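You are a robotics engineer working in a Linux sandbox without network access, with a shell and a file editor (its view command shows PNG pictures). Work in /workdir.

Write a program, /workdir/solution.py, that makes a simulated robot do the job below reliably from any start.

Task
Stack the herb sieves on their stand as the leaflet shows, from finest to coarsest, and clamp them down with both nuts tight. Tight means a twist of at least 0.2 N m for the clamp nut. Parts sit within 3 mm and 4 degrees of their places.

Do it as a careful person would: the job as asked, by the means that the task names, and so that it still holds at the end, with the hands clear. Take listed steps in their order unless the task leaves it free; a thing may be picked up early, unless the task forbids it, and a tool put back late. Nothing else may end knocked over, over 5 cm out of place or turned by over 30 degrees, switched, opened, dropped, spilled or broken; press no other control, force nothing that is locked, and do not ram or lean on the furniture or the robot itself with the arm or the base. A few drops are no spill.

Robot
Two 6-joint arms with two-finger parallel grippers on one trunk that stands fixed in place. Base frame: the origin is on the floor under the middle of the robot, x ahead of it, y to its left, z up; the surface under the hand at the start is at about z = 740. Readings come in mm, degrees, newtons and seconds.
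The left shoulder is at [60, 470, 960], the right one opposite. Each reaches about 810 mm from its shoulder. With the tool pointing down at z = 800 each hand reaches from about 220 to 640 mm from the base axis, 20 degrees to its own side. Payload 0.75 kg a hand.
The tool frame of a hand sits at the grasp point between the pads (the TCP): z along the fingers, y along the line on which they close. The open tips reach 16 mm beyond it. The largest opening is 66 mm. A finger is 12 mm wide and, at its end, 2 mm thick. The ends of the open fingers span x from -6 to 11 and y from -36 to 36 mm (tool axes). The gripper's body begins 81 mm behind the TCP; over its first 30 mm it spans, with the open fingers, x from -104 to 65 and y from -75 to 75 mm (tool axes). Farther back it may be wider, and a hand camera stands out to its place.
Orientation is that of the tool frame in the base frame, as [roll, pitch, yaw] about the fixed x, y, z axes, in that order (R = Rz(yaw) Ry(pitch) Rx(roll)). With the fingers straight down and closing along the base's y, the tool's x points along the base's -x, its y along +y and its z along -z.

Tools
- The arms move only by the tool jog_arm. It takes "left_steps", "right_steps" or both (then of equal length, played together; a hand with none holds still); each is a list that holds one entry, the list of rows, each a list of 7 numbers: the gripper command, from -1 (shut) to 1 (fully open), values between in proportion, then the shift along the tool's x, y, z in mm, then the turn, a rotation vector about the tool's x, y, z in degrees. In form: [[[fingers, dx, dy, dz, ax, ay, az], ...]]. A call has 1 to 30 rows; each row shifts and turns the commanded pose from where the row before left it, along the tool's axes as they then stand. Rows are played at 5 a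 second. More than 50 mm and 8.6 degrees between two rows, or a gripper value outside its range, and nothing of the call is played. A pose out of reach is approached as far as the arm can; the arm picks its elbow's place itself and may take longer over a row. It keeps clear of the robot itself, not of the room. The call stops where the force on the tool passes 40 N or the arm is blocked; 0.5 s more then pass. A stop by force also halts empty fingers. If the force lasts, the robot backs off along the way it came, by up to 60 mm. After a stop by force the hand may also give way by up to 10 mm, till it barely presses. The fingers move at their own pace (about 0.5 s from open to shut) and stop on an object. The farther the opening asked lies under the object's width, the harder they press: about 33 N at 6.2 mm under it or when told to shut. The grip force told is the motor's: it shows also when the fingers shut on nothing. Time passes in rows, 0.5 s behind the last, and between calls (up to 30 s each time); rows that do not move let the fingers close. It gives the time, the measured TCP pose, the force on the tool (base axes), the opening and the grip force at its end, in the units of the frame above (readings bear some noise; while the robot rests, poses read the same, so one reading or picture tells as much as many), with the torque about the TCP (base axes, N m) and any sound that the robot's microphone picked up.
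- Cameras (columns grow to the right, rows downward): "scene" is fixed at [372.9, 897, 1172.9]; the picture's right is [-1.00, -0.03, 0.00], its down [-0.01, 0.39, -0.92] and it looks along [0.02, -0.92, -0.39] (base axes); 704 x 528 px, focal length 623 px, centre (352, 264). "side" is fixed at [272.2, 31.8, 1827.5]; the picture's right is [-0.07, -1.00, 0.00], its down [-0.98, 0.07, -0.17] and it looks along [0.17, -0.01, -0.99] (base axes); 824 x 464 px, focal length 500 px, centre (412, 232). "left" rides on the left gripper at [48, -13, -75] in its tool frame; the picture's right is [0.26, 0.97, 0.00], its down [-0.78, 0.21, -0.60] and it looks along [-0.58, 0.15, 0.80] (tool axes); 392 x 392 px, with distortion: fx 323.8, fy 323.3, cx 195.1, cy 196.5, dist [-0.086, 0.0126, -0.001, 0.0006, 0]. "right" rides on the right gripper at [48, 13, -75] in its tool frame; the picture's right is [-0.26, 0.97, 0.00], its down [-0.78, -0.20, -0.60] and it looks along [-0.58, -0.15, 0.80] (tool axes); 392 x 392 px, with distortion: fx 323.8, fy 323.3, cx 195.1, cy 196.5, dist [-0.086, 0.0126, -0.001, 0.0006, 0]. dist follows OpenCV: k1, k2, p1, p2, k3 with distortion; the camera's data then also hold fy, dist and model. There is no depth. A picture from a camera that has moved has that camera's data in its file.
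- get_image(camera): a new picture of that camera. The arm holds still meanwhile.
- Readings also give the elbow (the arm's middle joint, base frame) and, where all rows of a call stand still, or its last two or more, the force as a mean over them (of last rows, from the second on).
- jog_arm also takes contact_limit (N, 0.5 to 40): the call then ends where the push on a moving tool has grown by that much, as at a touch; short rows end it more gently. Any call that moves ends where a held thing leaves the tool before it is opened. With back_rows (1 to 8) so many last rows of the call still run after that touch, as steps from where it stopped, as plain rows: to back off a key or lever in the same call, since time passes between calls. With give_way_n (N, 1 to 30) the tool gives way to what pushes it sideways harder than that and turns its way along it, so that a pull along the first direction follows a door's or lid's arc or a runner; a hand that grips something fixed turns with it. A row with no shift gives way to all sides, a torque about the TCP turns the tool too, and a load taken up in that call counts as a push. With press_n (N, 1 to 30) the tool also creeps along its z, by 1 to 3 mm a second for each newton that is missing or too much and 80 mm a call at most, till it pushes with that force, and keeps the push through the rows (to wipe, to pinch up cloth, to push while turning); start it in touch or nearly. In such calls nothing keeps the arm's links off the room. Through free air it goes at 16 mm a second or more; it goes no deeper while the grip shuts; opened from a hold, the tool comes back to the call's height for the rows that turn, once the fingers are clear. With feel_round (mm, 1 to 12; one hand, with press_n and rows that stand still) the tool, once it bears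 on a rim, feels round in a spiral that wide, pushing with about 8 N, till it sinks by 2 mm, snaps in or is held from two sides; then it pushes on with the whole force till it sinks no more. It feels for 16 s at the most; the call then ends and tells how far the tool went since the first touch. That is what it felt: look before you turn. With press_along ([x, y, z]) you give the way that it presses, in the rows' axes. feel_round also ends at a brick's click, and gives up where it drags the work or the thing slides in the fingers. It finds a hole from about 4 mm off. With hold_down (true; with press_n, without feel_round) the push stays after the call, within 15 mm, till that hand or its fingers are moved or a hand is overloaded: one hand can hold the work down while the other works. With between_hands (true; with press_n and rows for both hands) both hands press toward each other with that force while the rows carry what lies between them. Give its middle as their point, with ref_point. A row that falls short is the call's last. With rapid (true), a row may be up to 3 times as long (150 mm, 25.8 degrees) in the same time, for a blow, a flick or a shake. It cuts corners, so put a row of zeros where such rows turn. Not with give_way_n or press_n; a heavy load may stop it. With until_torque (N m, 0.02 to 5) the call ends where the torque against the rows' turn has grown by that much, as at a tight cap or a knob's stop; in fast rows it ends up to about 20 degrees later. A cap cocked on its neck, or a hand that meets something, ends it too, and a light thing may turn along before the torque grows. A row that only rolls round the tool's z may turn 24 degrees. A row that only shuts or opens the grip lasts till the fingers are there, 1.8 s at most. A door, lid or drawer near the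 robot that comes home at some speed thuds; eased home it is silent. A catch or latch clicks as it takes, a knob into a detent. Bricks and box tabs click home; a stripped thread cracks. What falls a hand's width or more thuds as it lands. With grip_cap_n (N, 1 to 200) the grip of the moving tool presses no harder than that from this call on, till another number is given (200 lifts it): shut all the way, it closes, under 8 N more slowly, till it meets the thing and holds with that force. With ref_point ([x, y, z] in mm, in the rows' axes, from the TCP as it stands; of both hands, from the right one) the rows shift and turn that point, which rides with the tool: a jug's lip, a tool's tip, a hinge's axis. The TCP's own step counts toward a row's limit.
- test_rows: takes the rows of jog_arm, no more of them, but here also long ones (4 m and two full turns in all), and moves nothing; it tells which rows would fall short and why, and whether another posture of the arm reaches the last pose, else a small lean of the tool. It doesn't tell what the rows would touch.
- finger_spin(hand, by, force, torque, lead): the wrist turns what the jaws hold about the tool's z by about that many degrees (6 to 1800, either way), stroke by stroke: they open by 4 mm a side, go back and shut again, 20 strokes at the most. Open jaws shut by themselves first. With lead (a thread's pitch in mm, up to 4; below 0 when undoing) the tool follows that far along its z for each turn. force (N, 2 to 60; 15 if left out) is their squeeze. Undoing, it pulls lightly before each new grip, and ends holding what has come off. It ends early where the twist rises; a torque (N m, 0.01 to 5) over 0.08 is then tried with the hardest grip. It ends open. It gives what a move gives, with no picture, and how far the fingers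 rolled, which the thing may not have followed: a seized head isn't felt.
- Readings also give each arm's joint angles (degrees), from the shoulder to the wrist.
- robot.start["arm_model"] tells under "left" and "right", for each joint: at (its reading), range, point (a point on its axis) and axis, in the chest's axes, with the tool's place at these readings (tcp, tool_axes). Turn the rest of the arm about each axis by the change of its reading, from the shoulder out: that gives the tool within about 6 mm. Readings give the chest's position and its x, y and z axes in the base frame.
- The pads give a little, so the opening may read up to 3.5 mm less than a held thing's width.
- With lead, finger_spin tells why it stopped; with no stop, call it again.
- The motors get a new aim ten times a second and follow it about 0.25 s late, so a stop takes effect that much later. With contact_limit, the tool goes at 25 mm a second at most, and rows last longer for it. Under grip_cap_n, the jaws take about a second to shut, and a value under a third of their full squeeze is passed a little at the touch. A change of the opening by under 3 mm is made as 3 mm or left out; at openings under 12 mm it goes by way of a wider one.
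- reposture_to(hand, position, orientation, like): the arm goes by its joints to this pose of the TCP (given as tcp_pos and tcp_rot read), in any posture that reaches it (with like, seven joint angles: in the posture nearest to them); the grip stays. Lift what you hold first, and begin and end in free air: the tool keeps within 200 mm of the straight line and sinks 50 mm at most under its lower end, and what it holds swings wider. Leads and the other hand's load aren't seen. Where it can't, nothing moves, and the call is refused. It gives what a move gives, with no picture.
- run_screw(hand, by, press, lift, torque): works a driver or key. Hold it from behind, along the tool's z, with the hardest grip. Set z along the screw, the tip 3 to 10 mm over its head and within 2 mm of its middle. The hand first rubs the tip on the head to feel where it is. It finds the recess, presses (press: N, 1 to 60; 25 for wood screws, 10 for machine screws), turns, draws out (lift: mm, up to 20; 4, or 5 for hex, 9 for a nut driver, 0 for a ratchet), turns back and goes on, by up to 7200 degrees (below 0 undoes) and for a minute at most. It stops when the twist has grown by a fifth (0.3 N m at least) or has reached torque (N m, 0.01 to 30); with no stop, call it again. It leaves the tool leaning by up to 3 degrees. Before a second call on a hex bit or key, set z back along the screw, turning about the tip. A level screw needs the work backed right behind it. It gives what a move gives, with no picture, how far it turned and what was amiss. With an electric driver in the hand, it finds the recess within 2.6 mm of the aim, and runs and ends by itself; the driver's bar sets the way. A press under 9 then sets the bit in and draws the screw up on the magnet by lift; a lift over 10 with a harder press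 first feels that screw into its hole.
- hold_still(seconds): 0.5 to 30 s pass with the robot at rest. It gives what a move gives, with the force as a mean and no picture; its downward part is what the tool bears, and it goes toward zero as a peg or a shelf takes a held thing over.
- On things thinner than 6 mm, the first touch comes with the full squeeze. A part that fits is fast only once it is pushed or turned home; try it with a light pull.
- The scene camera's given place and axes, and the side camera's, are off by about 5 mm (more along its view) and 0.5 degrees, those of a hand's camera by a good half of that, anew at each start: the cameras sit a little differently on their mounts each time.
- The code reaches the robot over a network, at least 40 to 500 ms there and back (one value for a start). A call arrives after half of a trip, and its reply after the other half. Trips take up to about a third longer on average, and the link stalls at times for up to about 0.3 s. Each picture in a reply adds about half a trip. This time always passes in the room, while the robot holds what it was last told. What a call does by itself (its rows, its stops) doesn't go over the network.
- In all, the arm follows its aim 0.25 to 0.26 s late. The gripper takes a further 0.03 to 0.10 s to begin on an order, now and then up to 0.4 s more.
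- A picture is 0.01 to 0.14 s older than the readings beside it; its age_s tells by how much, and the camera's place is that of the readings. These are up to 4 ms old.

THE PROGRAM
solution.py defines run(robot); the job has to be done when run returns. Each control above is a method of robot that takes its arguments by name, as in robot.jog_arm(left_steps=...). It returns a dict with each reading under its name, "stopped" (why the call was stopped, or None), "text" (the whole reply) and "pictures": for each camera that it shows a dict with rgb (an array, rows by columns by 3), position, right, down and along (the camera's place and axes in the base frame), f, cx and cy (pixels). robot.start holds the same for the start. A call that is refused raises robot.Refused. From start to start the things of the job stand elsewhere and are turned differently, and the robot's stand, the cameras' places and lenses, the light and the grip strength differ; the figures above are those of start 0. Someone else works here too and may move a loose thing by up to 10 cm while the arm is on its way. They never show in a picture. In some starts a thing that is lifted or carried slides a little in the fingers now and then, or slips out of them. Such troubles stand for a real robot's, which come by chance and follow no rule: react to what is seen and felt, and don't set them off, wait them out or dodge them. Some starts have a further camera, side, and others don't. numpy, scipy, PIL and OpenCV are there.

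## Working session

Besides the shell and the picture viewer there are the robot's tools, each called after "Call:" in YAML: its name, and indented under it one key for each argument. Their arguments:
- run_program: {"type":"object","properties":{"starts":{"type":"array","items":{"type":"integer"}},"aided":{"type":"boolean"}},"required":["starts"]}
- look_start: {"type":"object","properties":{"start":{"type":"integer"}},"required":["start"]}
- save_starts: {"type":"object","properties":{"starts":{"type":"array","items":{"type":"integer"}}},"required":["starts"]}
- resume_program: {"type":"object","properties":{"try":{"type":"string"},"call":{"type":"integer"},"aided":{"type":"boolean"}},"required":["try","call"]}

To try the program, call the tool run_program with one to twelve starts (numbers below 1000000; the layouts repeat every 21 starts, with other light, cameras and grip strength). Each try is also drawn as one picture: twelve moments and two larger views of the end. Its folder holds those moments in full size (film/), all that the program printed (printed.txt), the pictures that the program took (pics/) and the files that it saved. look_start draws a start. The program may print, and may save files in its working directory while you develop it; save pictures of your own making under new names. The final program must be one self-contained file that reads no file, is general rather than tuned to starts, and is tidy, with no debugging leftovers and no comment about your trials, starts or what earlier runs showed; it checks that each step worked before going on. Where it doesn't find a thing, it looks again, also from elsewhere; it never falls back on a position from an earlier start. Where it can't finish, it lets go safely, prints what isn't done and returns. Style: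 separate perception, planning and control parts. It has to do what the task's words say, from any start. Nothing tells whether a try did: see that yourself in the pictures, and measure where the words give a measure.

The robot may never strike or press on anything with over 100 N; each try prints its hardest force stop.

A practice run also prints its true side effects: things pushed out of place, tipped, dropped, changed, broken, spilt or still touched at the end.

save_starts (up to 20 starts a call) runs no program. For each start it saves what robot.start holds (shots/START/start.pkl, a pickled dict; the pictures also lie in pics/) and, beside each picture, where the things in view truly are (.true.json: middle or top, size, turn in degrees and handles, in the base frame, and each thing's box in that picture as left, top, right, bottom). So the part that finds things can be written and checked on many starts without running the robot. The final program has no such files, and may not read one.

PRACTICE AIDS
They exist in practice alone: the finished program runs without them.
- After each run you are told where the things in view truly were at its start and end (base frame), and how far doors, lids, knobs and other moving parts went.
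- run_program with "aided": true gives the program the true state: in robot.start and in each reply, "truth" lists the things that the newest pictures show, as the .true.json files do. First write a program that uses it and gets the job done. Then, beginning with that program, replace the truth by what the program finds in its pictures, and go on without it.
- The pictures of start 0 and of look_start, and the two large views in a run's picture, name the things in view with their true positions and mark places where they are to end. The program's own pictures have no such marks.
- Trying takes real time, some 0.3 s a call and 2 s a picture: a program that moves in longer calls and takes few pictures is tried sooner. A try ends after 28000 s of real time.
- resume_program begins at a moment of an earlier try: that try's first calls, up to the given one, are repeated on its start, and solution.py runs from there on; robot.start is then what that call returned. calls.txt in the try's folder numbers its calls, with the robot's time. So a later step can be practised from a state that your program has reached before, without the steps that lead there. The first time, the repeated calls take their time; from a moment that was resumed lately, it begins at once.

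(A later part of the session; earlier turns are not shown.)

```bash
cd /workdir && cat solution.py | head -420
```

```text
"""Stack the herb sieves on their stand, finest first, and clamp them with the bar and both nuts.

The file has four parts: perception (finds things and calibrates the arms with the hand cameras),
planning (grips and collision-free paths), control (moves the soft arms) and the job itself.
Lengths are in mm and angles in degrees. Poses are 4x4 matrices in the base frame.
"""
import collections
import contextlib
import copy
import heapq
import itertools
import math

import cv2
import numpy as np
from scipy import ndimage

# ---------------------------------------------------------------------------------------------
# The things of the job. A part's frame is at the middle of its underside, z up, x along it.
# ---------------------------------------------------------------------------------------------

TABLE = 740.0
SIEVES = ("green", "red", "blue", "yellow", "purple", "orange")  # 0.5, 1, 2, 4, 6 and 8 mm mesh
STACK_ORDER, CLAMP = ("pan",) + SIEVES + ("lid",), ("bar", "nut")
RING_RADIUS, RING_BORE, RING_HEIGHT, RIM_BEVEL = 39.0, 36.5, 26.0, 0.7  # the pan and the sieves
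SKIRT_RADIUS, SKIRT_HEIGHT, SKIRT_BEVEL = 34.6, 7.0, 1.2
LID_EDGE, LID_TOP, KNOB_RADIUS, KNOB_TOP = 9.4, 10.0, 10.3, 27.0
BAR_LENGTH, BAR_WIDTH, BEAM_BOTTOM, BAR_TOP, BAR_BORE = 160.0, 24.0, 21.0, 31.4, 4.8
NUT_RADIUS, NUT_HEIGHT, NUT_BORE, KNURL_BOTTOM, KNURL_TOP, COLLAR_RADIUS = 12.8, 18.0, 4.1, 6.0, 16.8, 8.0
PLATE_LENGTH, PLATE_WIDTH, PLATE_BOTTOM, PLATE_TOP = 162.7, 108.4, 6.0, 17.8
SEAT_RADIUS, SEAT_TOP = 40.5, 26.0
ROD_OFFSET, ROD_RADIUS, ROD_TOP = 64.0, 4.0, 214.0
LEVELS = {kind: (RING_HEIGHT - SKIRT_HEIGHT) * (count + 1) for count, kind in enumerate(STACK_ORDER)}  # over the table
LEVELS["bar"] = LEVELS["lid"] + LID_TOP
LEVELS["nut"] = 200.0  # where it meets the thread
NUT_DOWN, THREAD_PITCH = 192.4, 1.25  # where it meets the bar

# The robot
SHOULDER = np.array([60.0, 470.0, 0.0])  # the left one, from the chest
UPPER_ARM, FOREARM, HAND, ELBOW_SET = 305.9, 300.0, 199.7, 11.3
FINGER_TIP, PAD_MIDDLE, WIDE_OPEN = 16.0, 2.5, 66.0

# ---------------------------------------------------------------------------------------------
# Geometry
# ---------------------------------------------------------------------------------------------


def pose(rotation=np.eye(3), place=(0, 0, 0)):
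    matrix = np.eye(4)
    matrix[:3, :3], matrix[:3, 3] = rotation, place
    return matrix


def shift(x=0.0, y=0.0, z=0.0):
    return pose(place=(x, y, z))


def turn(axis, angle):
    """Rotation about the x, y or z axis (0, 1, 2)."""
    c, s = math.cos(math.radians(angle)), math.sin(math.radians(angle))
    i, j = (axis + 1) % 3, (axis + 2) % 3
    matrix = np.eye(4)
    matrix[i, i], matrix[i, j], matrix[j, i], matrix[j, j] = c, -s, s, c
    return matrix


def nudge(step):
    """The pose that a shift and a rotation vector make."""
    return pose(cv2.Rodrigues(np.radians(np.asarray(step[3:], float)))[0], step[:3])


def rotation_vector(matrix):
    axis = np.array([matrix[2, 1] - matrix[1, 2], matrix[0, 2] - matrix[2, 0], matrix[1, 0] - matrix[0, 1]]) / 2
    sine = np.linalg.norm(axis)
    return axis * math.degrees(math.atan2(sine, (np.trace(matrix[:3, :3]) - 1) / 2)) / max(sine, 1e-12)


def inverse(matrix):
    return pose(matrix[:3, :3].T, -matrix[:3, :3].T @ matrix[:3, 3])


def transform(matrix, points):
    return np.asarray(points, float) @ matrix[:3, :3].T + matrix[:3, 3]


def difference(start, goal):
    """The shift and the rotation vector from one pose to another, in base axes."""
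    return np.r_[goal[:3, 3] - start[:3, 3], rotation_vector(goal @ inverse(start))]


def between(start, goal, share):
    """The pose a share of the straight way from one pose to another."""
    step = difference(start, goal) * share
    return pose((nudge(step) @ start)[:3, :3], start[:3, 3] + step[:3])


def within(error, tolerances):
    return np.linalg.norm(error[:2] / tolerances[:2]) < 1 and (np.abs(error) < tolerances).all()


def standing(x, y, z=TABLE, yaw=0.0):
    return shift(x, y, z) @ turn(2, yaw)


def yaw_of(matrix):
    return math.degrees(math.atan2(matrix[1, 0], matrix[0, 0]))


def lean_of(matrix):
    return math.degrees(math.acos(min(1.0, matrix[2, 2])))


def bearing(vector):
    return math.degrees(math.atan2(vector[1], vector[0]))


def wrap(angle, period=360.0):
    return (angle + period / 2) % period - period / 2


def unit(vectors):
    return vectors / (np.linalg.norm(vectors, axis=-1, keepdims=True) + 1e-12)


def ramp(value, zero, one):
    return np.clip((value - zero) / (one - zero), 0, 1)


class Failure(Exception):
    """A step did not work."""


class NoWay(Failure):
    """An arm has no way to get to a pose, and has stayed where it was."""


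# ---------------------------------------------------------------------------------------------
# Perception: colours, outlines and the fit of outlines to pictures
# ---------------------------------------------------------------------------------------------

WOOD_FROM_GREY = np.array([0.18, -0.35])  # log(R/G) and log(B/G) of the table, less those of grey
PAINTS = {  # hue, its half range and the least saturation, in the same log colour plane
    "red": (-9, 22, 0.55), "orange": (-55, 14, 0.75), "yellow": (-84, 12, 0.68),
    "green": (-140, 35, 0.3), "blue": (140, 35, 0.28), "purple": (52, 35, 0.28)}
GAMMA = 2.2


def log_colour(rgb):
    logs = np.log(cv2.GaussianBlur(rgb.astype(np.float32), (0, 0), 0.9) + 4)
    return logs[..., 0] - logs[..., 1], logs[..., 2] - logs[..., 1], logs.max(-1)


def wood_colour(views):
    """The commonest colour of the table right in front of the robot. It gives the colour cast of these views' camera."""
    floor = np.array(list(itertools.product(range(280, 560, 4), range(-260, 261, 4), [TABLE])))
    reds, blues = np.arange(0.06, 0.44, 0.01), np.arange(-0.68, -0.24, 0.01)
    counts = 0
    for view in views:
        red, blue, light = sample(np.dstack(log_colour(view.rgb)), view.pixels(floor)[view.sees(floor)]).T
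        lit = light > math.log(50)
        counts = counts + np.histogram2d(red[lit], blue[lit], [reds, blues])[0]
    i, j = np.unravel_index(ndimage.gaussian_filter(counts, 1.5).argmax(), counts.shape)
    return np.array([reds[i], blues[j]]) + 0.005


def sample(image, pixels):
    """Bilinear samples of an image at an array of pixel places."""
    flat = np.clip(pixels, -1e4, 1e4).astype(np.float32).reshape(-1, 2)
    count = len(flat)
    flat = np.vstack([flat, np.zeros((512 - count % 512, 2), np.float32)]).reshape(-1, 512, 2)
    values = cv2.remap(image, flat, None, cv2.INTER_LINEAR, borderMode=cv2.BORDER_REPLICATE)
    return values.reshape((-1,) + image.shape[2:])[:count].reshape(pixels.shape[:-1] + image.shape[2:])


class Slack:
    """A small unknown correction of a pose (shift, rotation vector), with the spread expected of each part."""

    def __init__(self, *spread):
        self.spread = np.array(spread, float)
        self.value = np.zeros(6)


def matrix_of(link):
    return nudge(link.value) if isinstance(link, Slack) else link


def compose(chain):
    """The pose at the end of a chain of fixed poses and slacks."""
    matrix = np.eye(4)
    for link in chain:
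        matrix = matrix @ matrix_of(link)
    return matrix


class View:
    """One picture, with its lens, the chain that leads to its camera and its colour classes."""

    def __init__(self, picture, wood, hand, mount, opening):
        self.rgb, self.hand, self.chain, self.opening = picture["rgb"], hand, hand + mount, opening
        self.focal = np.array([picture["f"], picture.get("fy", picture["f"])])
        self.centre = np.array([picture["cx"], picture["cy"]])
        self.distortion = np.array(picture.get("dist", np.zeros(5)), float)
        self.size = np.array(self.rgb.shape[1::-1])
        red, blue, self.light = log_colour(self.rgb)
        self.red, self.blue = red - wood[0] + WOOD_FROM_GREY[0], blue - wood[1] + WOOD_FROM_GREY[1]
        on_wood = np.hypot(red - wood[0], blue - wood[1]) < 0.1
        self.light -= np.median(self.light[on_wood]) if on_wood.sum() > 500 else math.log(150)
        self.linear = cv2.GaussianBlur((self.rgb.astype(np.float32) / 255) ** GAMMA, (0, 0), 0.6)
        self.maps = {}
        self.hidden = np.zeros(self.rgb.shape[:2], np.float32)
        self.hidden = self.behind(*(transform(compose(hand), finger_hull(opening, side)) for side in (1, -1))).hidden

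    def behind(self, *hulls):
        """The same view, less what lies behind the convex hull of each set of points."""
        view = copy.copy(self)
        view.hidden = self.hidden.copy()
        for points in hulls:
            points = transform(inverse(compose(self.chain)), points)
            if (points[:, 2] > 12).any():
                corners = cv2.convexHull(np.round(self.project(points[points[:, 2] > 12])).astype(np.int32))
                cv2.polylines(cv2.fillConvexPoly(view.hidden, corners, 1.0), [corners], True, 1.0, 2)
        return view

    def map(self, name):
        """How well each pixel fits a colour class, from 0 to 1."""
        if name not in self.maps:
            saturation, lit = np.hypot(self.red, self.blue), ramp(self.light, -1.15, -0.75)
            if name == "dark":
                fits = (1 - lit) * ramp(saturation, 0.55, 0.35)
            elif name == "grey":
                fits = lit * ramp(saturation, 0.27, 0.15)
            elif name == "wood":
                off = np.hypot(self.red - 0.2, (self.blue + 0.39) * 0.7)
                fits = ramp(off, 0.2, 0.11) * ramp(self.light, -1.5, -1.1)
            else:
                hue, width, least = PAINTS[name]
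                off = np.abs(wrap(np.degrees(np.arctan2(self.blue, self.red)) - hue))
                fits = ramp(off, width + 4, width - 4) * ramp(saturation, least - 0.1, least + 0.1)
                fits = fits * ramp(self.light, -2.4, -1.9)
            self.maps[name] = fits.astype(np.float32)
        return self.maps[name]

    def project(self, points):
        """The pixels of points given in the camera's frame."""
        depth = np.maximum(points[..., 2], 1.0)
        x, y = points[..., 0] / depth, points[..., 1] / depth
        k1, k2, p1, p2, k3 = self.distortion
        r2 = np.minimum(x * x + y * y, 2.0)
        gain = 1 + r2 * (k1 + r2 * (k2 + r2 * k3))
        bent = [x * gain + 2 * p1 * x * y + p2 * (r2 + 2 * x * x), y * gain + p1 * (r2 + 2 * y * y) + 2 * p2 * x * y]
        return np.stack(bent, -1) * self.focal + self.centre

    def pixels(self, points):
        """The pixels of points given in the base frame."""
        return self.project(transform(inverse(compose(self.chain)), points))

    def on_level(self, pixels, z):
        """Where the rays of pixels meet a level plane."""
        lens = np.array([[self.focal[0], 0, self.centre[0]], [0, self.focal[1], self.centre[1]], [0, 0, 1]])
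        flat = cv2.undistortPoints(np.asarray(pixels, float).reshape(-1, 1, 2), lens, self.distortion)[:, 0]
        camera = compose(self.chain)
        rays = np.c_[flat, np.ones(len(flat))] @ camera[:3, :3].T
        return camera[:3, 3] + rays * (z - camera[2, 3]) / np.minimum(rays[:, 2:], -1e-3)

    def shows(self, pixels):
        return ((pixels > 2) & (pixels < self.size - 3)).all(-1) & (sample(self.hidden, pixels) < 0.5)

    def sees(self, points):
        """Which of these points, given in the base frame, are in view."""
        return (transform(inverse(compose(self.chain)), points)[..., 2] > 50) & self.shows(self.pixels(points))


# A shape is a list of functions. Each takes the camera's place in the thing's frame and gives the points,
# tangents and outward directions of a piece of the outline, and the colour class just inside it (None: any).


def circle(radius, z, count):
    angles = (np.arange(count) + 0.5) * 2 * math.pi / count
    out = np.c_[np.cos(angles), np.sin(angles), np.zeros(count)]
    return out * radius + [0, 0, z], np.c_[-out[:, 1], out[:, 0], out[:, 2]], out


def segment(start, end, out, step=4.0):
    start, end = np.array(start, float), np.array(end, float)
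    count = max(2, int(np.linalg.norm(end - start) / step))
    points = start + (end - start) * ((np.arange(count) + 0.5) / count)[:, None]
    return points, np.tile(unit(end - start), (count, 1)), np.tile(np.array(out, float), (count, 1))


def joined(pieces, colour):
    pieces = pieces or [(np.zeros((0, 3)),) * 3]
    return tuple(np.vstack(arrays) for arrays in zip(*pieces)) + (colour,)


def line(start, end, out, colour, step=4.0):
    return lambda eye: segment(start, end, out, step) + (colour,)


def disc(radius, z, colour, count=72, at=(0, 0), hole=False):
    points, tangents, out = circle(radius, z, count)
    return lambda eye: (points + [*at, 0], tangents, -out if hole else out, colour)


def turned(rings, colour, count=72):
    """The round edges of a turned thing that lie on its silhouette. Rings are (radius, z)."""
    def piece(eye):
        pieces = []
        for radius, z in rings:
            points, tangents, out = circle(radius, z, count)
            across = unit(np.cross(tangents, points - eye))
            across *= np.sign((across * out).sum(1))[:, None]
            outermost = np.ones(count, bool)
            for other_radius, other_z in rings:
                outermost &= (across * out).sum(1) * (other_radius - radius) + across[:, 2] * (other_z - z) < 1e-6
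            pieces.append((points[outermost], tangents[outermost], across[outermost]))
        return joined(pieces, colour)
    return piece


def flanks(radius, low, high, colour, at=(0, 0), step=2.5):
    """The two straight sides of an upright cylinder."""
    def piece(eye):
        towards = eye[:2] - at
        if np.linalg.norm(towards) < radius * 1.05:
            return joined([], colour)
        half = math.degrees(math.acos(radius / np.linalg.norm(towards)))
        outs = [turn(2, bearing(towards) + side * half)[:3, 0] for side in (1, -1)]
        return joined([segment(out * radius + [*at, low], out * radius + [*at, high], out, step) for out in outs], colour)
    return piece


def block(length, width, low, high, colour):
    """The edges of a box that lie on its silhouette."""
    middle, half, axes = np.array([0, 0, (low + high) / 2]), np.array([length, width, high - low]) / 2, np.eye(3)

    def piece(eye):
        pieces, towards = [], eye - middle
        for i, a, b in itertools.product(range(3), (-1, 1), (-1, 1)):
            j, k = (i + 1) % 3, (i + 2) % 3
            if (a * towards[j] > half[j]) != (b * towards[k] > half[k]):
                centre, along = middle + a * half[j] * axes[j] + b * half[k] * axes[k], (half[i] - 1) * axes[i]
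                pieces.append(segment(centre - along, centre + along, a * axes[j] + b * axes[k]))
        return joined(pieces, colour)
    return piece


def near_arc(radius, z, colour, hole=False, within=math.inf):
    """The half of a round edge that faces the camera, if that is within a distance."""
    points, tangents, out = circle(radius, z, 96)

    def piece(eye):
        facing = (((eye - points) * out).sum(1) > 0) & (np.linalg.norm(eye) < within)
        return points[facing], tangents[facing], out[facing] * (-1 if hole else 1), colour
    return piece


def seam(colour):
    """Where a part meets the ring under it, known by that ring's colour. A sieve's own is broken up there by its label."""
    def piece(eye):
        points, tangents, _, _ = near_arc(RING_RADIUS, SKIRT_HEIGHT, None)(eye)
        return points, tangents, np.tile([0.0, 0.0, 1.0], (len(points), 1)), colour
    return piece


WALL = [(RING_RADIUS - RIM_BEVEL, RING_HEIGHT), (RING_RADIUS, RING_HEIGHT - RIM_BEVEL), (RING_RADIUS, SKIRT_HEIGHT)]
SKIRT = [(SKIRT_RADIUS, SKIRT_BEVEL), (SKIRT_RADIUS - SKIRT_BEVEL, 0)]
COVER = [(RING_RADIUS, LID_EDGE), (RING_RADIUS, SKIRT_HEIGHT)]
KNURL = [(COLLAR_RADIUS, 0), (NUT_RADIUS, KNURL_BOTTOM), (NUT_RADIUS, KNURL_TOP), (NUT_RADIUS - 0.9, NUT_HEIGHT)]
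KNOB = turned([(KNOB_RADIUS - 1.2, LID_TOP + 0.8), (KNOB_RADIUS, KNOB_TOP - 2.5), (KNOB_RADIUS - 2.5, KNOB_TOP)], "dark", 24)
PLATE = block(PLATE_LENGTH, PLATE_WIDTH, PLATE_BOTTOM, PLATE_TOP, "grey")
SEAT = turned([(SEAT_RADIUS, PLATE_TOP), (SEAT_RADIUS, SEAT_TOP)], "dark")
SHAFT = [flanks(ROD_RADIUS, PLATE_TOP + 10, LEVELS["bar"] + BEAM_BOTTOM, None, step=4.0)]
THREAD = [flanks(ROD_RADIUS, LEVELS["bar"] + BAR_TOP, ROD_TOP - 2, None, step=2.0)]


def ring_outline(colour, skirt):
    return [turned(WALL + skirt, colour, 96), flanks(RING_RADIUS, SKIRT_HEIGHT + 1, RING_HEIGHT - 1, colour, step=1.5)]


def ring_edges(colour, skirt):
    """All the edges of a sieve or the pan that show from near by."""
    rim = [near_arc(RING_BORE, RING_HEIGHT, colour, hole=True), near_arc(*WALL[0], None, within=140)]
    return ring_outline(colour, skirt) + rim


def lid_edges(skirt):
    return [turned(COVER + skirt, None, 96), near_arc(*COVER[0], None, within=140), KNOB]


SHAPES = {  # the outlines by which things are found on the table
    **{colour: ring_outline(colour, SKIRT) for colour in SIEVES},
    "pan": [disc(RING_RADIUS, RING_HEIGHT, "grey")],
    "lid": [disc(RING_RADIUS, LID_EDGE, "grey"), KNOB],
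    "bar": [block(BAR_LENGTH, BAR_WIDTH, BEAM_BOTTOM, BAR_TOP, "dark")],
    "nut": [disc(NUT_RADIUS, KNURL_TOP, "grey", 36)],
    "stand": [PLATE, SEAT]}
DETAILS = {  # the edges by which they are measured from near by
    **SHAPES, **{colour: ring_edges(colour, SKIRT) for colour in SIEVES}, "pan": ring_edges(None, SKIRT), "lid": lid_edges(SKIRT),
    "bar": [block(BAR_LENGTH, BAR_WIDTH, BEAM_BOTTOM, BAR_TOP, None)]
           + [disc(BAR_BORE, BAR_TOP, None, 16, (x, 0), hole=True) for x in (ROD_OFFSET, -ROD_OFFSET)],
    "nut": [turned(KNURL, None, 48), flanks(NUT_RADIUS, KNURL_BOTTOM, KNURL_TOP, None, step=1.5),
            near_arc(NUT_RADIUS, KNURL_TOP, "grey"), disc(NUT_BORE, NUT_HEIGHT, None, 36, hole=True)]}
NESTED = {  # those that are left of them in the stack
    **DETAILS, **{colour: ring_edges(colour, []) for colour in SIEVES}, "pan": ring_edges(None, []), "lid": lid_edges([])}
SEATED = {**NESTED, **{kind: NESTED[kind] + [seam(under)] for under, kind in zip(SIEVES, STACK_ORDER[2:])}}


def finger_section(z):
    """A finger's front edge, back edge (tool x) and thickness at a place along the tool."""
    return -2.4 - 0.35 * (FINGER_TIP - z), 7.2 + 0.21 * (FINGER_TIP - z), 3.0 + 0.41 * (FINGER_TIP - z)


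def finger_hull(opening, side):
    """Points that enclose one finger, with a little margin, in the tool's frame."""
    z = np.linspace(FINGER_TIP + 0.7, -58.0, 16)
    front, back, thickness = finger_section(z)
    return np.vstack([np.c_[x, side * (opening / 2 + y) + 0 * z, z]
                      for x in (front - 0.8, back + 0.8) for y in (-0.7, thickness + 3)])
```

```bash
cd /workdir && sed -n 420,900p solution.py
```

```text
def finger_shape(opening):
    """The two long edges of each finger that the hand's own camera sees against the table."""
    edges = [((-3.3, 0.45, 13.4), (-18.5, 4.6, -30.2), (-1, -1, 0)), ((7.8, 6.6, 12.8), (17.2, 24.9, -32.0), (1, 1, 0))]
    aside = np.array([0, opening / 2, 0])
    return [line((start + aside) * mirror, (end + aside) * mirror, out * mirror, "finger", 2.0)
            for start, end, out in edges for mirror in np.array([[1, 1, 1], [1, -1, 1]])]


class Sighting:
    """A shape at the end of a chain, as one view shows it."""

    def __init__(self, view, shape, chain):
        self.view, self.shape, self.chain = view, shape, chain
        self.points, self.expected = np.zeros((0, 3)), 0

    def in_camera(self):
        return inverse(compose(self.view.chain)) @ compose(self.chain)

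    def outline(self):
        """Each piece's points, their pixels and the outward directions in the picture, and its colour class."""
        relative, view = self.in_camera(), self.view
        eye = inverse(relative)[:3, 3]
        for piece in self.shape:
            points, tangents, out, colour = piece(eye)
            across = unit(np.cross(tangents, points - eye))
            across *= np.sign((across * out).sum(1))[:, None]
            pixels, ahead, beside = (view.project(transform(relative, points + 0.1 * d)) for d in (0, tangents, across))
            normals = unit((ahead - pixels)[:, ::-1] * [-1, 1])
            normals *= np.sign((normals * (beside - pixels)).sum(1))[:, None]
            front = transform(relative, points)[:, 2] > 15
            yield points[front], pixels[front], normals[front], colour

    def corners(self):
        """The outline's points in the base frame."""
        return transform(compose(self.chain), np.vstack([piece[0] for piece in self.outline()]))

    def probe(self, width):
        """Looks across the outline, up to width pixels each way, for edges with the right colour inside.

        Gives the points' pixels, and for each point and offset the exact offset, quality and contrast of an edge there.
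        """
        view, pieces = self.view, []
        offsets = np.arange(-width - 2.5, width + 2.51, 0.5)
        for points, pixels, normals, colour in self.outline():
            shown = view.shows(pixels)
            points, pixels, normals = points[shown], pixels[shown], normals[shown]
            probes = pixels[:, None] + normals[:, None] * offsets[:, None]
            colours = sample(view.linear, probes)
            slope = np.linalg.norm(colours[:, 2:] - colours[:, :-2], axis=2)[:, 3:-3]
            before, peak, after = slope[:, :-2], slope[:, 1:-1], slope[:, 2:]
            contrast = peak / (np.linalg.norm(colours, axis=2)[:, 5:-5] + 0.02)
            quality = (peak >= before) * (peak > after) * ramp(contrast, 0.02, 0.08) * view.shows(probes[:, 5:-5])
            if colour:
                member = sample(view.map(colour), probes)
                quality = quality * (member[:, :-10] + member[:, 2:-8]) * (2 - member[:, 10:] - member[:, 8:-2]) / 4
            exact = offsets[5:-5] + np.clip(0.25 * (before - after) / np.minimum(before - 2 * peak + after, -1e-9), -0.3, 0.3)
            pieces.append((points, normals, pixels, exact, quality, contrast))
        self.points, self.normals, *found = (np.concatenate(arrays) for arrays in zip(*pieces))
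        self.edges, self.expected = found[0], len(self.points)
        return found

    def match(self, width):
        """Pairs each point of the outline with the likeliest edge near it."""
        pixels, exact, quality, contrast = self.probe(width)
        best = np.arange(len(pixels)), (quality * np.sqrt(contrast) * np.exp(-0.5 * (exact / width) ** 2)).argmax(1)
        good = quality[best] > 0.15
        self.edges = (pixels + self.normals * exact[best][:, None])[good]
        self.points, self.normals, self.weights = self.points[good], self.normals[good], quality[best][good]

    def misfit(self, relative, moved=0.0):
        return ((self.view.project(transform(relative, self.points + moved)) - self.edges) * self.normals).sum(1)

    def hits(self):
        return int((np.abs(self.misfit(self.in_camera())) < 1.2).sum()) if len(self.points) else 0

    def linearised(self, slacks):
        """The points' misfits, and how they change with each part of these slacks, counted in spreads."""
        relative = self.in_camera()
        misfit = self.misfit(relative)
        slope = np.array([self.misfit(relative, step) - misfit for step in np.eye(3) * 0.01]).T * 100
        levers, to_thing = np.zeros((6, 6 * len(slacks))), inverse(compose(self.chain))
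        for sign, chain in ((1, self.chain), (-1, self.view.chain)):
            frame = to_thing
            for link in chain:
                frame = frame @ matrix_of(link)
                if isinstance(link, Slack) and link in slacks:
                    axes, lever = frame[:3, :3], np.zeros((6, 6))
                    lever[:3, :3], lever[3:, 3:], lever[:3, 3:] = axes, axes, np.radians(np.cross(frame[:3, 3], axes.T).T)
                    levers[:, 6 * slacks.index(link):][:, :6] += sign * lever * link.spread
        return misfit, np.c_[slope, np.radians(np.cross(self.points, slope))] @ levers

    def trust(self):
        """The weight of one point. Neighbours err alike, so an outline counts for at most 40 points of 0.5 px."""
        return min(1.0, 40 / max(len(self.points), 1)) / 0.5 ** 2


def in_spreads(slacks):
    return np.concatenate([slack.value / np.maximum(slack.spread, 1e-9) for slack in slacks])


def move_slacks(slacks, step):
    for slack, part in zip(slacks, step.reshape(-1, 6)):
        slack.value = slack.value + slack.spread * part


def adjust(sightings, slacks, scales):
    """Sets the slacks so that the outlines meet the edges matched to them. One robust step for each scale (px)."""
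    for scale in scales:
        normal, pull = np.eye(6 * len(slacks)), in_spreads(slacks)
        for sighting in sightings:
            if len(sighting.points):
                misfit, jacobian = sighting.linearised(slacks)
                weights = sighting.trust() * sighting.weights / (1 + (misfit / scale) ** 2) ** 2
                normal += jacobian.T @ (jacobian * weights[:, None])
                pull += jacobian.T @ (weights * misfit)
        move_slacks(slacks, -np.linalg.solve(normal, pull))


def seek(sightings, slacks, width, scatter=1.0, trials=300):
    """Tries many settings of the slacks, so as not to settle on the wrong one of several like edges."""
    jacobians, nearest, qualities, trusts = [], [], [], []
    for sighting in sightings:
        _, exact, quality, contrast = sighting.probe(width)
        if sighting.expected:
            quality = quality * ramp(contrast, -0.15, 0.25)
            distance = np.abs(np.arange(-width, width + 0.1, 0.5)[:, None] - exact[:, None])
            best = (quality[:, None] / (1 + distance ** 2)).argmax(2)
            jacobians.append(sighting.linearised(slacks)[1])
            nearest.append(np.take_along_axis(exact, best, 1))
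            qualities.append(np.take_along_axis(quality, best, 1))
            trusts.append(np.full(sighting.expected, sighting.trust()))
    if not jacobians:
        return
    jacobian, nearest, quality, trust = (np.concatenate(arrays) for arrays in (jacobians, nearest, qualities, trusts))
    start = in_spreads(slacks)
    steps = np.random.default_rng(0).normal(size=(trials, len(start))) * np.linspace(0, 1.5 * scatter, trials)[:, None]
    solver = np.linalg.inv(0.5 * jacobian.T @ (jacobian * trust[:, None]) + np.eye(len(start)))
    for scale in np.geomspace(width / 3, 0.9, 16):
        offsets = steps @ jacobian.T
        cells = np.arange(len(trust)), np.clip(np.round(2 * (offsets + width)).astype(int), 0, nearest.shape[1] - 1)
        misfit = nearest[cells] - offsets
        weights = trust * quality[cells] / (1 + (misfit / scale) ** 2) ** 2
        steps += ((weights * misfit) @ jacobian - start - steps) @ solver
    move_slacks(slacks, steps[(0.5 * weights.sum(1) - 0.5 * ((start + steps) ** 2).sum(1)).argmax()])


def fit(sightings, slacks, widths=(6, 3, 2)):
    """Matches and adjusts in turn, with ever narrower searches."""
    for width in widths:
        for sighting in sightings:
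            sighting.match(width)
        adjust(sightings, slacks, [width, max(0.7, width * 0.4)])


def home_in(sightings, slacks, width):
    """Finds the best of all nearby fits."""
    seek(sightings, slacks, width)
    seek(sightings, slacks, 5, scatter=0.3)
    fit(sightings, slacks, (2, 2))


def home_in_from(starts, sightings, slacks):
    """Homes in from one start of the first slack after another, till a fit is convincing, and keeps the best."""
    fits, others = [], [slack.value for slack in slacks[1:]]
    for start in starts:
        for slack, value in zip(slacks, [np.array(start, float)] + others):
            slack.value = value
        home_in(sightings, slacks, 20)
        score = sum(sighting.hits() for sighting in sightings) - in_spreads(slacks) @ in_spreads(slacks)
        fits.append((score, [slack.value for slack in slacks]))
        if all(shown_well(sighting, share=0.9, least=0) for sighting in sightings):
            break
    for slack, value in zip(slacks, max(fits, key=lambda found: found[0])[1]):
        slack.value = value
    fit(sightings, slacks, (2,))


def shown_well(*sightings, share=0.45, least=25):
    return sum(s.hits() for s in sightings) >= max(least, share * sum(s.expected for s in sightings))


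PLAY = {  # how the parts may sit off their seats
    "ring": (1.2, 1.2, 0.2, 0.15, 0.15, 0), "bar": (0.7, 0.7, 0.7, 1, 1, 0.7), "nut": (0.3, 0.3, 0.5, 0.5, 0.5, 0)}


class StackFit:
    """The stand and the parts in their seats on it, and maybe one loose part, fitted to some views at once."""

    def __init__(self, views, place, seats):
        self.views, self.stand = views, [place, Slack(3, 3, 0.7, 0.15, 0.15, 1.5)]
        self.slacks = [self.stand[1]] + [view.hand[-2] for view in views]
        self.parts = [(kind, SEATED[kind], self.stand + [seat, Slack(*PLAY.get(kind, PLAY["ring"]))]) for kind, seat in seats]
        self.sightings, self.loose = [], []

    def layers(self, view):
        """Sightings of the parts and then of the stand, each less what hides it: that which is nearer to the camera's level."""
        eye, stand, thread = compose(view.chain), self.stand, TABLE + ROD_TOP
        layers = [(compose(chain)[2, 3] + (BAR_TOP + 5 if kind in CLAMP else 16), shape, chain)
                  for kind, shape, chain in self.parts]
        for rod in (stand + [shift(x=offset)] for offset in (ROD_OFFSET, -ROD_OFFSET)):
            in_front = apart(compose(rod), eye) < apart(compose(stand), eye)
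            layers += [(thread, THREAD, rod), (min(eye[2, 3], thread - 22) if in_front else 2, SHAFT, rod)]
        layers += [(1, [SEAT], stand), (0, [PLATE], stand)]
        sightings = {}
        for index, (_, shape, chain) in sorted(enumerate(layers), key=lambda layer: abs(layer[1][0] - eye[2, 3])):
            sightings[index] = Sighting(view, shape, chain)
            view = view.behind(sightings[index].corners())
        return [sightings[index] for index in range(len(layers))]

    def find(self, loose=None, slack=None, starts=()):
        """Does the fit and tells whether everything showed well. The loose part (kind, shape, chain) becomes the first."""
        slacks = self.slacks + [chain[-1] for _, _, chain in self.parts]
        if loose:
            self.parts.insert(0, loose)
            slacks.append(slack)
        seek([sighting for view in self.views for sighting in self.layers(view)[bool(loose):]], self.slacks, 12)
        if loose:
            home_in_from(starts, [self.layers(view)[0] for view in self.views], [slack, self.slacks[1]])
        layers = [self.layers(view) for view in self.views]
        self.sightings, self.loose = sum(layers, []), [own[0] for own in layers if loose]
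        fit(self.sightings, slacks, (4, 2, 2))
        if loose and not shown_well(*self.loose, share=0.3 if loose[0] in SIEVES else 0.45):  # a sieve's label hides its colour
            return False
        return shown_well(*self.sightings, least=80)

    def place(self, index=0):
        return compose(self.parts[index][2])

    def on_stand(self, index=0):
        """A part's pose in the stand's frame."""
        return inverse(compose(self.stand)) @ self.place(index)


# ---------------------------------------------------------------------------------------------
# Perception: finding the things
# ---------------------------------------------------------------------------------------------

BLOBS = {  # the colour class that gives a thing away, and the height and width of that patch
    **{colour: (colour, 16.0, 2 * RING_RADIUS) for colour in SIEVES},
    "pan": ("grey", RING_HEIGHT, 2 * RING_RADIUS), "lid": ("grey", LID_TOP, 2 * RING_RADIUS),
    "nut": ("grey", NUT_HEIGHT, 2 * NUT_RADIUS), "bar": ("dark", BAR_TOP - 5, BAR_LENGTH * 0.8),
    "stand": ("dark", SEAT_TOP - 4, 2 * SEAT_RADIUS), "plate": ("grey", PLATE_TOP, PLATE_LENGTH)}
OBLONG = ("bar", "stand")


def seeds(view, kind):
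    """Rough poses on the table of the patches that could be this kind of thing."""
    colour, height, width = BLOBS[kind]
    mask = ((view.map(colour) > 0.5) & (view.hidden < 0.5)).astype(np.uint8)
    stats = cv2.connectedComponentsWithStats(cv2.morphologyEx(mask, cv2.MORPH_CLOSE, np.ones((3, 3))))[2][1:]
    for left, top, columns, rows, area in stats:
        place = view.on_level([[left + columns / 2, top + rows / 2]], TABLE + height)[0]
        distance = np.linalg.norm(place - compose(view.chain)[:3, 3])
        size = width * view.focal[0] / distance
        if distance < 800 and 0.45 < max(columns, rows) / size < 1.9 and area > 0.04 * size ** 2:
            yield standing(place[0], place[1])


def slide_to_colours(view, shape, guess, reach, scales=(1.0,), yaws=(0.0,)):
    """The pose near a guess at which the outline best encloses its colours. Reach is in mm."""
    camera = compose(view.chain)
    middle = transform(inverse(camera), guess[:3, 3])
    reach = min(reach * view.focal[0] / max(middle[2], 30.0), 90.0)
    band = max(1.5, reach / 10)
    moves = np.stack(np.meshgrid(*[np.linspace(-reach, reach, 15)] * 2), -1).reshape(-1, 2)
    best_score, best = -1.0, guess
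    for yaw, scale in itertools.product(yaws, scales):
        trial = guess @ turn(2, yaw)
        trial[:3, 3] = transform(camera, middle / scale)
        score = np.zeros(len(moves))
        for _, pixels, normals, colour in Sighting(view, shape, [trial]).outline():
            if colour and len(pixels):
                probes, out = moves[:, None] + pixels[::2], band * normals[::2]
                member = view.map(colour)
                score += (sample(member, probes - out) * (1 - sample(member, probes + out)) * view.shows(probes)).sum(1)
        if score.max() > best_score:
            best_score, best = score.max(), trial
            aside = np.append(moves[score.argmax()] / view.focal * middle[2], 0)
            best[:3, 3] = transform(camera, (middle + aside) / scale)
    return best


def looks_real(sighting, kind):
    """Whether enough of a fitted outline was found, with the table round it and the right inside."""
    view, pieces = sighting.view, list(sighting.outline())
    whole = sum(len(piece[0]) for piece in pieces)
    if sighting.expected < 0.5 * whole or sighting.hits() < max(14, 0.55 * sighting.expected):
        return False
    _, pixels, normals, _ = pieces[0]
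    outside = pixels + normals * max(3.0, 0.08 * np.ptp(pixels, axis=0).max())
    if sample(view.map("wood"), outside)[view.shows(outside)].sum() < 0.2 * len(pixels):
        return False
    if kind in ("pan", "lid"):
        middle = view.pixels(transform(compose(sighting.chain), circle(5.0, KNOB_TOP - 3, 8)[0]))
        return view.shows(middle).all() and (sample(view.map("dark"), middle).mean() > 0.5) == (kind == "lid")
    if kind == "nut":  # unlike a patch of mesh, it has an even face round a darker hole
        face, hole = (view.pixels(transform(compose(sighting.chain), circle(radius, NUT_HEIGHT, 24)[0])) for radius in (8.5, 0))
        light = sample(view.light, face)
        return sample(view.map("grey"), face).mean() > 0.8 and sample(view.light, hole)[0] < light.mean() - light.std() - 0.06
    return True


def sight(view, kind, guess, reach, calibrated=True, any_yaw=False):
    """Fits one thing that stands on the table near a guess. Gives the sighting, or None."""
    yaws = (np.arange(0, 180, 7.5) if any_yaw else (-6, 0, 6)) if kind in OBLONG else (0,)
    found = slide_to_colours(view, SHAPES[kind], guess, reach, (1.0,) if calibrated else (0.87, 1.0, 1.15), yaws)
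    if calibrated:
        eye, ray = compose(view.chain)[:3, 3], found[:3, 3] - compose(view.chain)[:3, 3]
        found[:3, 3] = eye + ray * (guess[2, 3] - eye[2]) / min(ray[2], -1.0)
    loose = (1.0, 0.3, 0.3) if calibrated else (30.0, 4.0, 4.0)
    slack = Slack(25, 25, *loose, 8 * (kind in OBLONG))
    sighting = Sighting(view, SHAPES[kind], [found, slack])
    fit([sighting], [slack], (8, 5, 3, 2))
    return sighting if looks_real(sighting, kind) and abs(slack.value[2]) < 4 * loose[0] else None


def detect(view, kinds, calibrated=True):
    """All sightings of these kinds of things on the table in a view, as (kind, sighting)."""
    found = []
    for kind in kinds:
        for guess in seeds(view, kind):
            sighting = sight(view, kind, guess, 0.35 * BLOBS[kind][2], calibrated, any_yaw=True)
            if sighting and not any(kind == other and apart(place_of(sighting), place_of(seen)) < 15 for other, seen in found):
                found.append((kind, sighting))
    return found


def find_stack(view, seats):
    """The pose of the stand, wherever a view shows it with these parts in their seats, or None."""
    for guess in seeds(view, "plate"):
        for reach, yaws in ((70, np.arange(0, 180, 7.5)), (15, (-4, -2, 0, 2, 4))):
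            x, y, _ = view.on_level(view.pixels(transform(guess, (0, 0, PLATE_TOP))), TABLE + PLATE_TOP)[0]
            guess = slide_to_colours(view, [PLATE], standing(x, y, yaw=yaw_of(guess)), reach, yaws=yaws)
        seen = StackFit([view], level(guess), seats)
        if seen.find():
            return compose(seen.stand)
    return None


def place_of(sighting):
    return compose(sighting.chain)


def apart(a, b):
    return math.hypot(a[0, 3] - b[0, 3], a[1, 3] - b[1, 3])


def level(matrix, z=TABLE):
    return standing(matrix[0, 3], matrix[1, 3], z, yaw_of(matrix))


def agreeing(sightings, radius):
    """Groups sightings by place, the best supported group first."""
    groups = []
    while sightings:
        near = [[b for b in sightings if apart(place_of(a), place_of(b)) < radius] for a in sightings]
        groups.append(sorted(max(near, key=lambda group: sum(s.hits() for s in group)), key=Sighting.hits, reverse=True))
        sightings = [s for s in sightings if s not in groups[-1]]
    return groups


def sight_fingers(views):
    """Finds a hand's fingers against the wood in its own views. That tells how its camera sits."""
    views = sorted(views, key=lambda view: -view.map("wood")[view.size[1] // 4:].sum())[:5]
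    steady = copy.copy(views[0])
    steady.linear, steady.hidden = np.median([view.linear for view in views], axis=0), 0 * steady.hidden
    steady.maps = {"finger": 1 - np.max([view.map("wood") * ramp(view.light, -0.7, -0.4) for view in views], axis=0)}
    slack = Slack(0.4, 0.4, 0.8, 0.3, 0.3, 0.3)
    sighting = Sighting(steady, finger_shape(steady.opening), steady.hand + [slack])
    fit([sighting], [steady.chain[-2], slack], (28, 20, 12, 6, 3, 2))
    if not shown_well(sighting):
        raise Failure("a hand's camera does not show its fingers")
    return sighting


def calibrate(views, slacks, fixed, kinds, calibrated):
    """Fits the arms' slacks and the things' places to all views, and to the fixed sightings, at once.

    Gives the kind and pose of each thing found, and by how many sightings it beats any other place for it.
    """
    seen = [pair for view in views for pair in detect(view, kinds, calibrated)]
    things, sightings, slacks = [], list(fixed), slacks + [view.hand[-2] for view in views]
    for kind in kinds:
        groups, count = agreeing([s for k, s in seen if k == kind], 20 if calibrated else 150), 1 + (kind == "nut")
        for group in groups[:count]:
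            chain = [level(place_of(group[0])), Slack(300, 300, 0, 0, 0, 30 * (kind in OBLONG))]
            for sighting in group:
                turned_by = yaw_of(place_of(sighting)) - yaw_of(chain[0])
                sighting.points = transform(turn(2, turned_by - wrap(turned_by, 180) * (kind in OBLONG)), sighting.points)
                sighting.chain = chain
            things.append((kind, chain, len(group) - max(map(len, groups[count:]), default=0)))
            sightings += group
            slacks.append(chain[1])
    adjust(sightings, slacks, (4, 2) if calibrated else (200, 60, 20, 8, 4, 2))
    fit(sightings, slacks, (3, 2))
    return [(kind, compose(chain), lead) for kind, chain, lead in things]


# ---------------------------------------------------------------------------------------------
# Planning: the arm's kinematics and shape
# ---------------------------------------------------------------------------------------------

JOINT_AXES = (2, 1, 1, 0, 1, 0)
JOINT_LOW = np.array([-150.0, -60.0, 17.0, -120.0, 8.0, -165.0])
JOINT_HIGH = np.array([150.0, 69.7, 165.0, 120.0, 120.0, 165.0])
JOINT_SPARE = np.array([3.0, 0.6, 13.0, 8.0, 3.0, 8.0])  # what plans keep free for corrections
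LINKS = [np.eye(4), np.eye(4),
         turn(1, ELBOW_SET) @ shift(z=UPPER_ARM) @ turn(1, -ELBOW_SET - 90), shift(x=FOREARM), np.eye(4), np.eye(4)]
FLANGE = turn(1, 90)
TOOL_DOWN = np.diag([-1.0, 1.0, -1.0, 1.0])
GAZE = unit(np.array([-0.42, 0.12, 0.9]))  # from the left camera through the gap between the open fingers


def tool_pose(place, heading, tilt):
    """The tool with its closing axis level. It points down, and by tilt outwards along heading."""
    return shift(*place) @ turn(2, heading) @ turn(1, -tilt) @ TOOL_DOWN


def joint_frames(shoulder, joints):
    frames = [shift(*shoulder)]
    for link, axis, angle in zip(LINKS, JOINT_AXES, joints):
        frames.append(frames[-1] @ link @ turn(axis, angle))
    return frames[1:]


def forward(shoulder, joints):
    return joint_frames(shoulder, joints)[-1] @ FLANGE @ shift(z=HAND)


def backward(shoulder, tool):
    """The joints that bring the tool to a pose, with elbow and wrist bent the usual way; None if too far."""
    wrist = tool[:3, 3] - HAND * tool[:3, 2] - shoulder
    distance = np.linalg.norm(wrist)
    if not 60 < distance < UPPER_ARM + FOREARM - 0.5:
        return None
    at_shoulder = math.degrees(math.acos((UPPER_ARM ** 2 + distance ** 2 - FOREARM ** 2) / (2 * UPPER_ARM * distance)))
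    at_elbow = math.degrees(math.acos((UPPER_ARM ** 2 + FOREARM ** 2 - distance ** 2) / (2 * UPPER_ARM * FOREARM)))
    swing = bearing(wrist)
    lift = math.degrees(math.acos(wrist[2] / distance)) - at_shoulder - ELBOW_SET
    bend = 180 - at_elbow + ELBOW_SET
    rest = (turn(2, swing) @ turn(1, lift + bend - 90)).T @ tool @ FLANGE.T
    return np.array([swing, lift, bend, bearing([-rest[2, 0], rest[1, 0]]),
                     math.degrees(math.acos(np.clip(rest[0, 0], -1, 1))), bearing([rest[0, 2], rest[0, 1]])])


def finger_balls(opening):
    """Balls (x, y, z, radius) that fill the fingers, in the tool's frame."""
    balls = []
    for z in (13.5, 8, 1, -8, -19, -32, -46, -58):
        front, back, thickness = finger_section(z)
        radius = min(thickness / 2, 14.0)
        balls += [(x, side * (opening / 2 + radius), z, radius + 0.5)
                  for x in (front + radius, back - radius) for side in (1, -1)]
    return np.array(balls)


def body_balls(side):
    """Balls that fill the rest of the hand: the rail, both cameras and the wrist."""
    balls = [(x, y, -83, 18) for x in (-8, 8) for y in range(-60, 61, 20)]
    balls += [(x, y, -98, 13) for x in (-25, 25) for y in (-30, 0, 30)]
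    balls += [(53, -13 * side, -80, 17), (32, -8 * side, -88, 10), (-50, 0, -128, 18), (-8, 0, -120, 35)]
    balls += [(-5, 0, -160, 43), (0, 0, -200, 43)] + [(x, y, z, 23) for x, z in ((-100, -118), (-78, -126)) for y in (-8, 8)]
    return np.array(balls, float)


def part_balls(kind):
    """Balls that fill a carried part, in its own frame."""
    if kind == "nut":
        return np.array([(0, 0, 9, 13.0)])
    if kind == "bar":
        return np.array([(x, 0, 25, 12.0) for x in range(-68, 69, 17)] + [(x, 0, 11, 12.0) for x in (-25, 25)])
    return np.c_[circle(RING_RADIUS - 12, 12.0, 12)[0], np.full(12, 13.0)]


def moved_balls(matrix, balls):
    return np.c_[transform(matrix, balls[:, :3]), balls[:, 3]]


class Kinematics:
    """One arm's true geometry: the nominal one with the errors that the calibration finds."""
```

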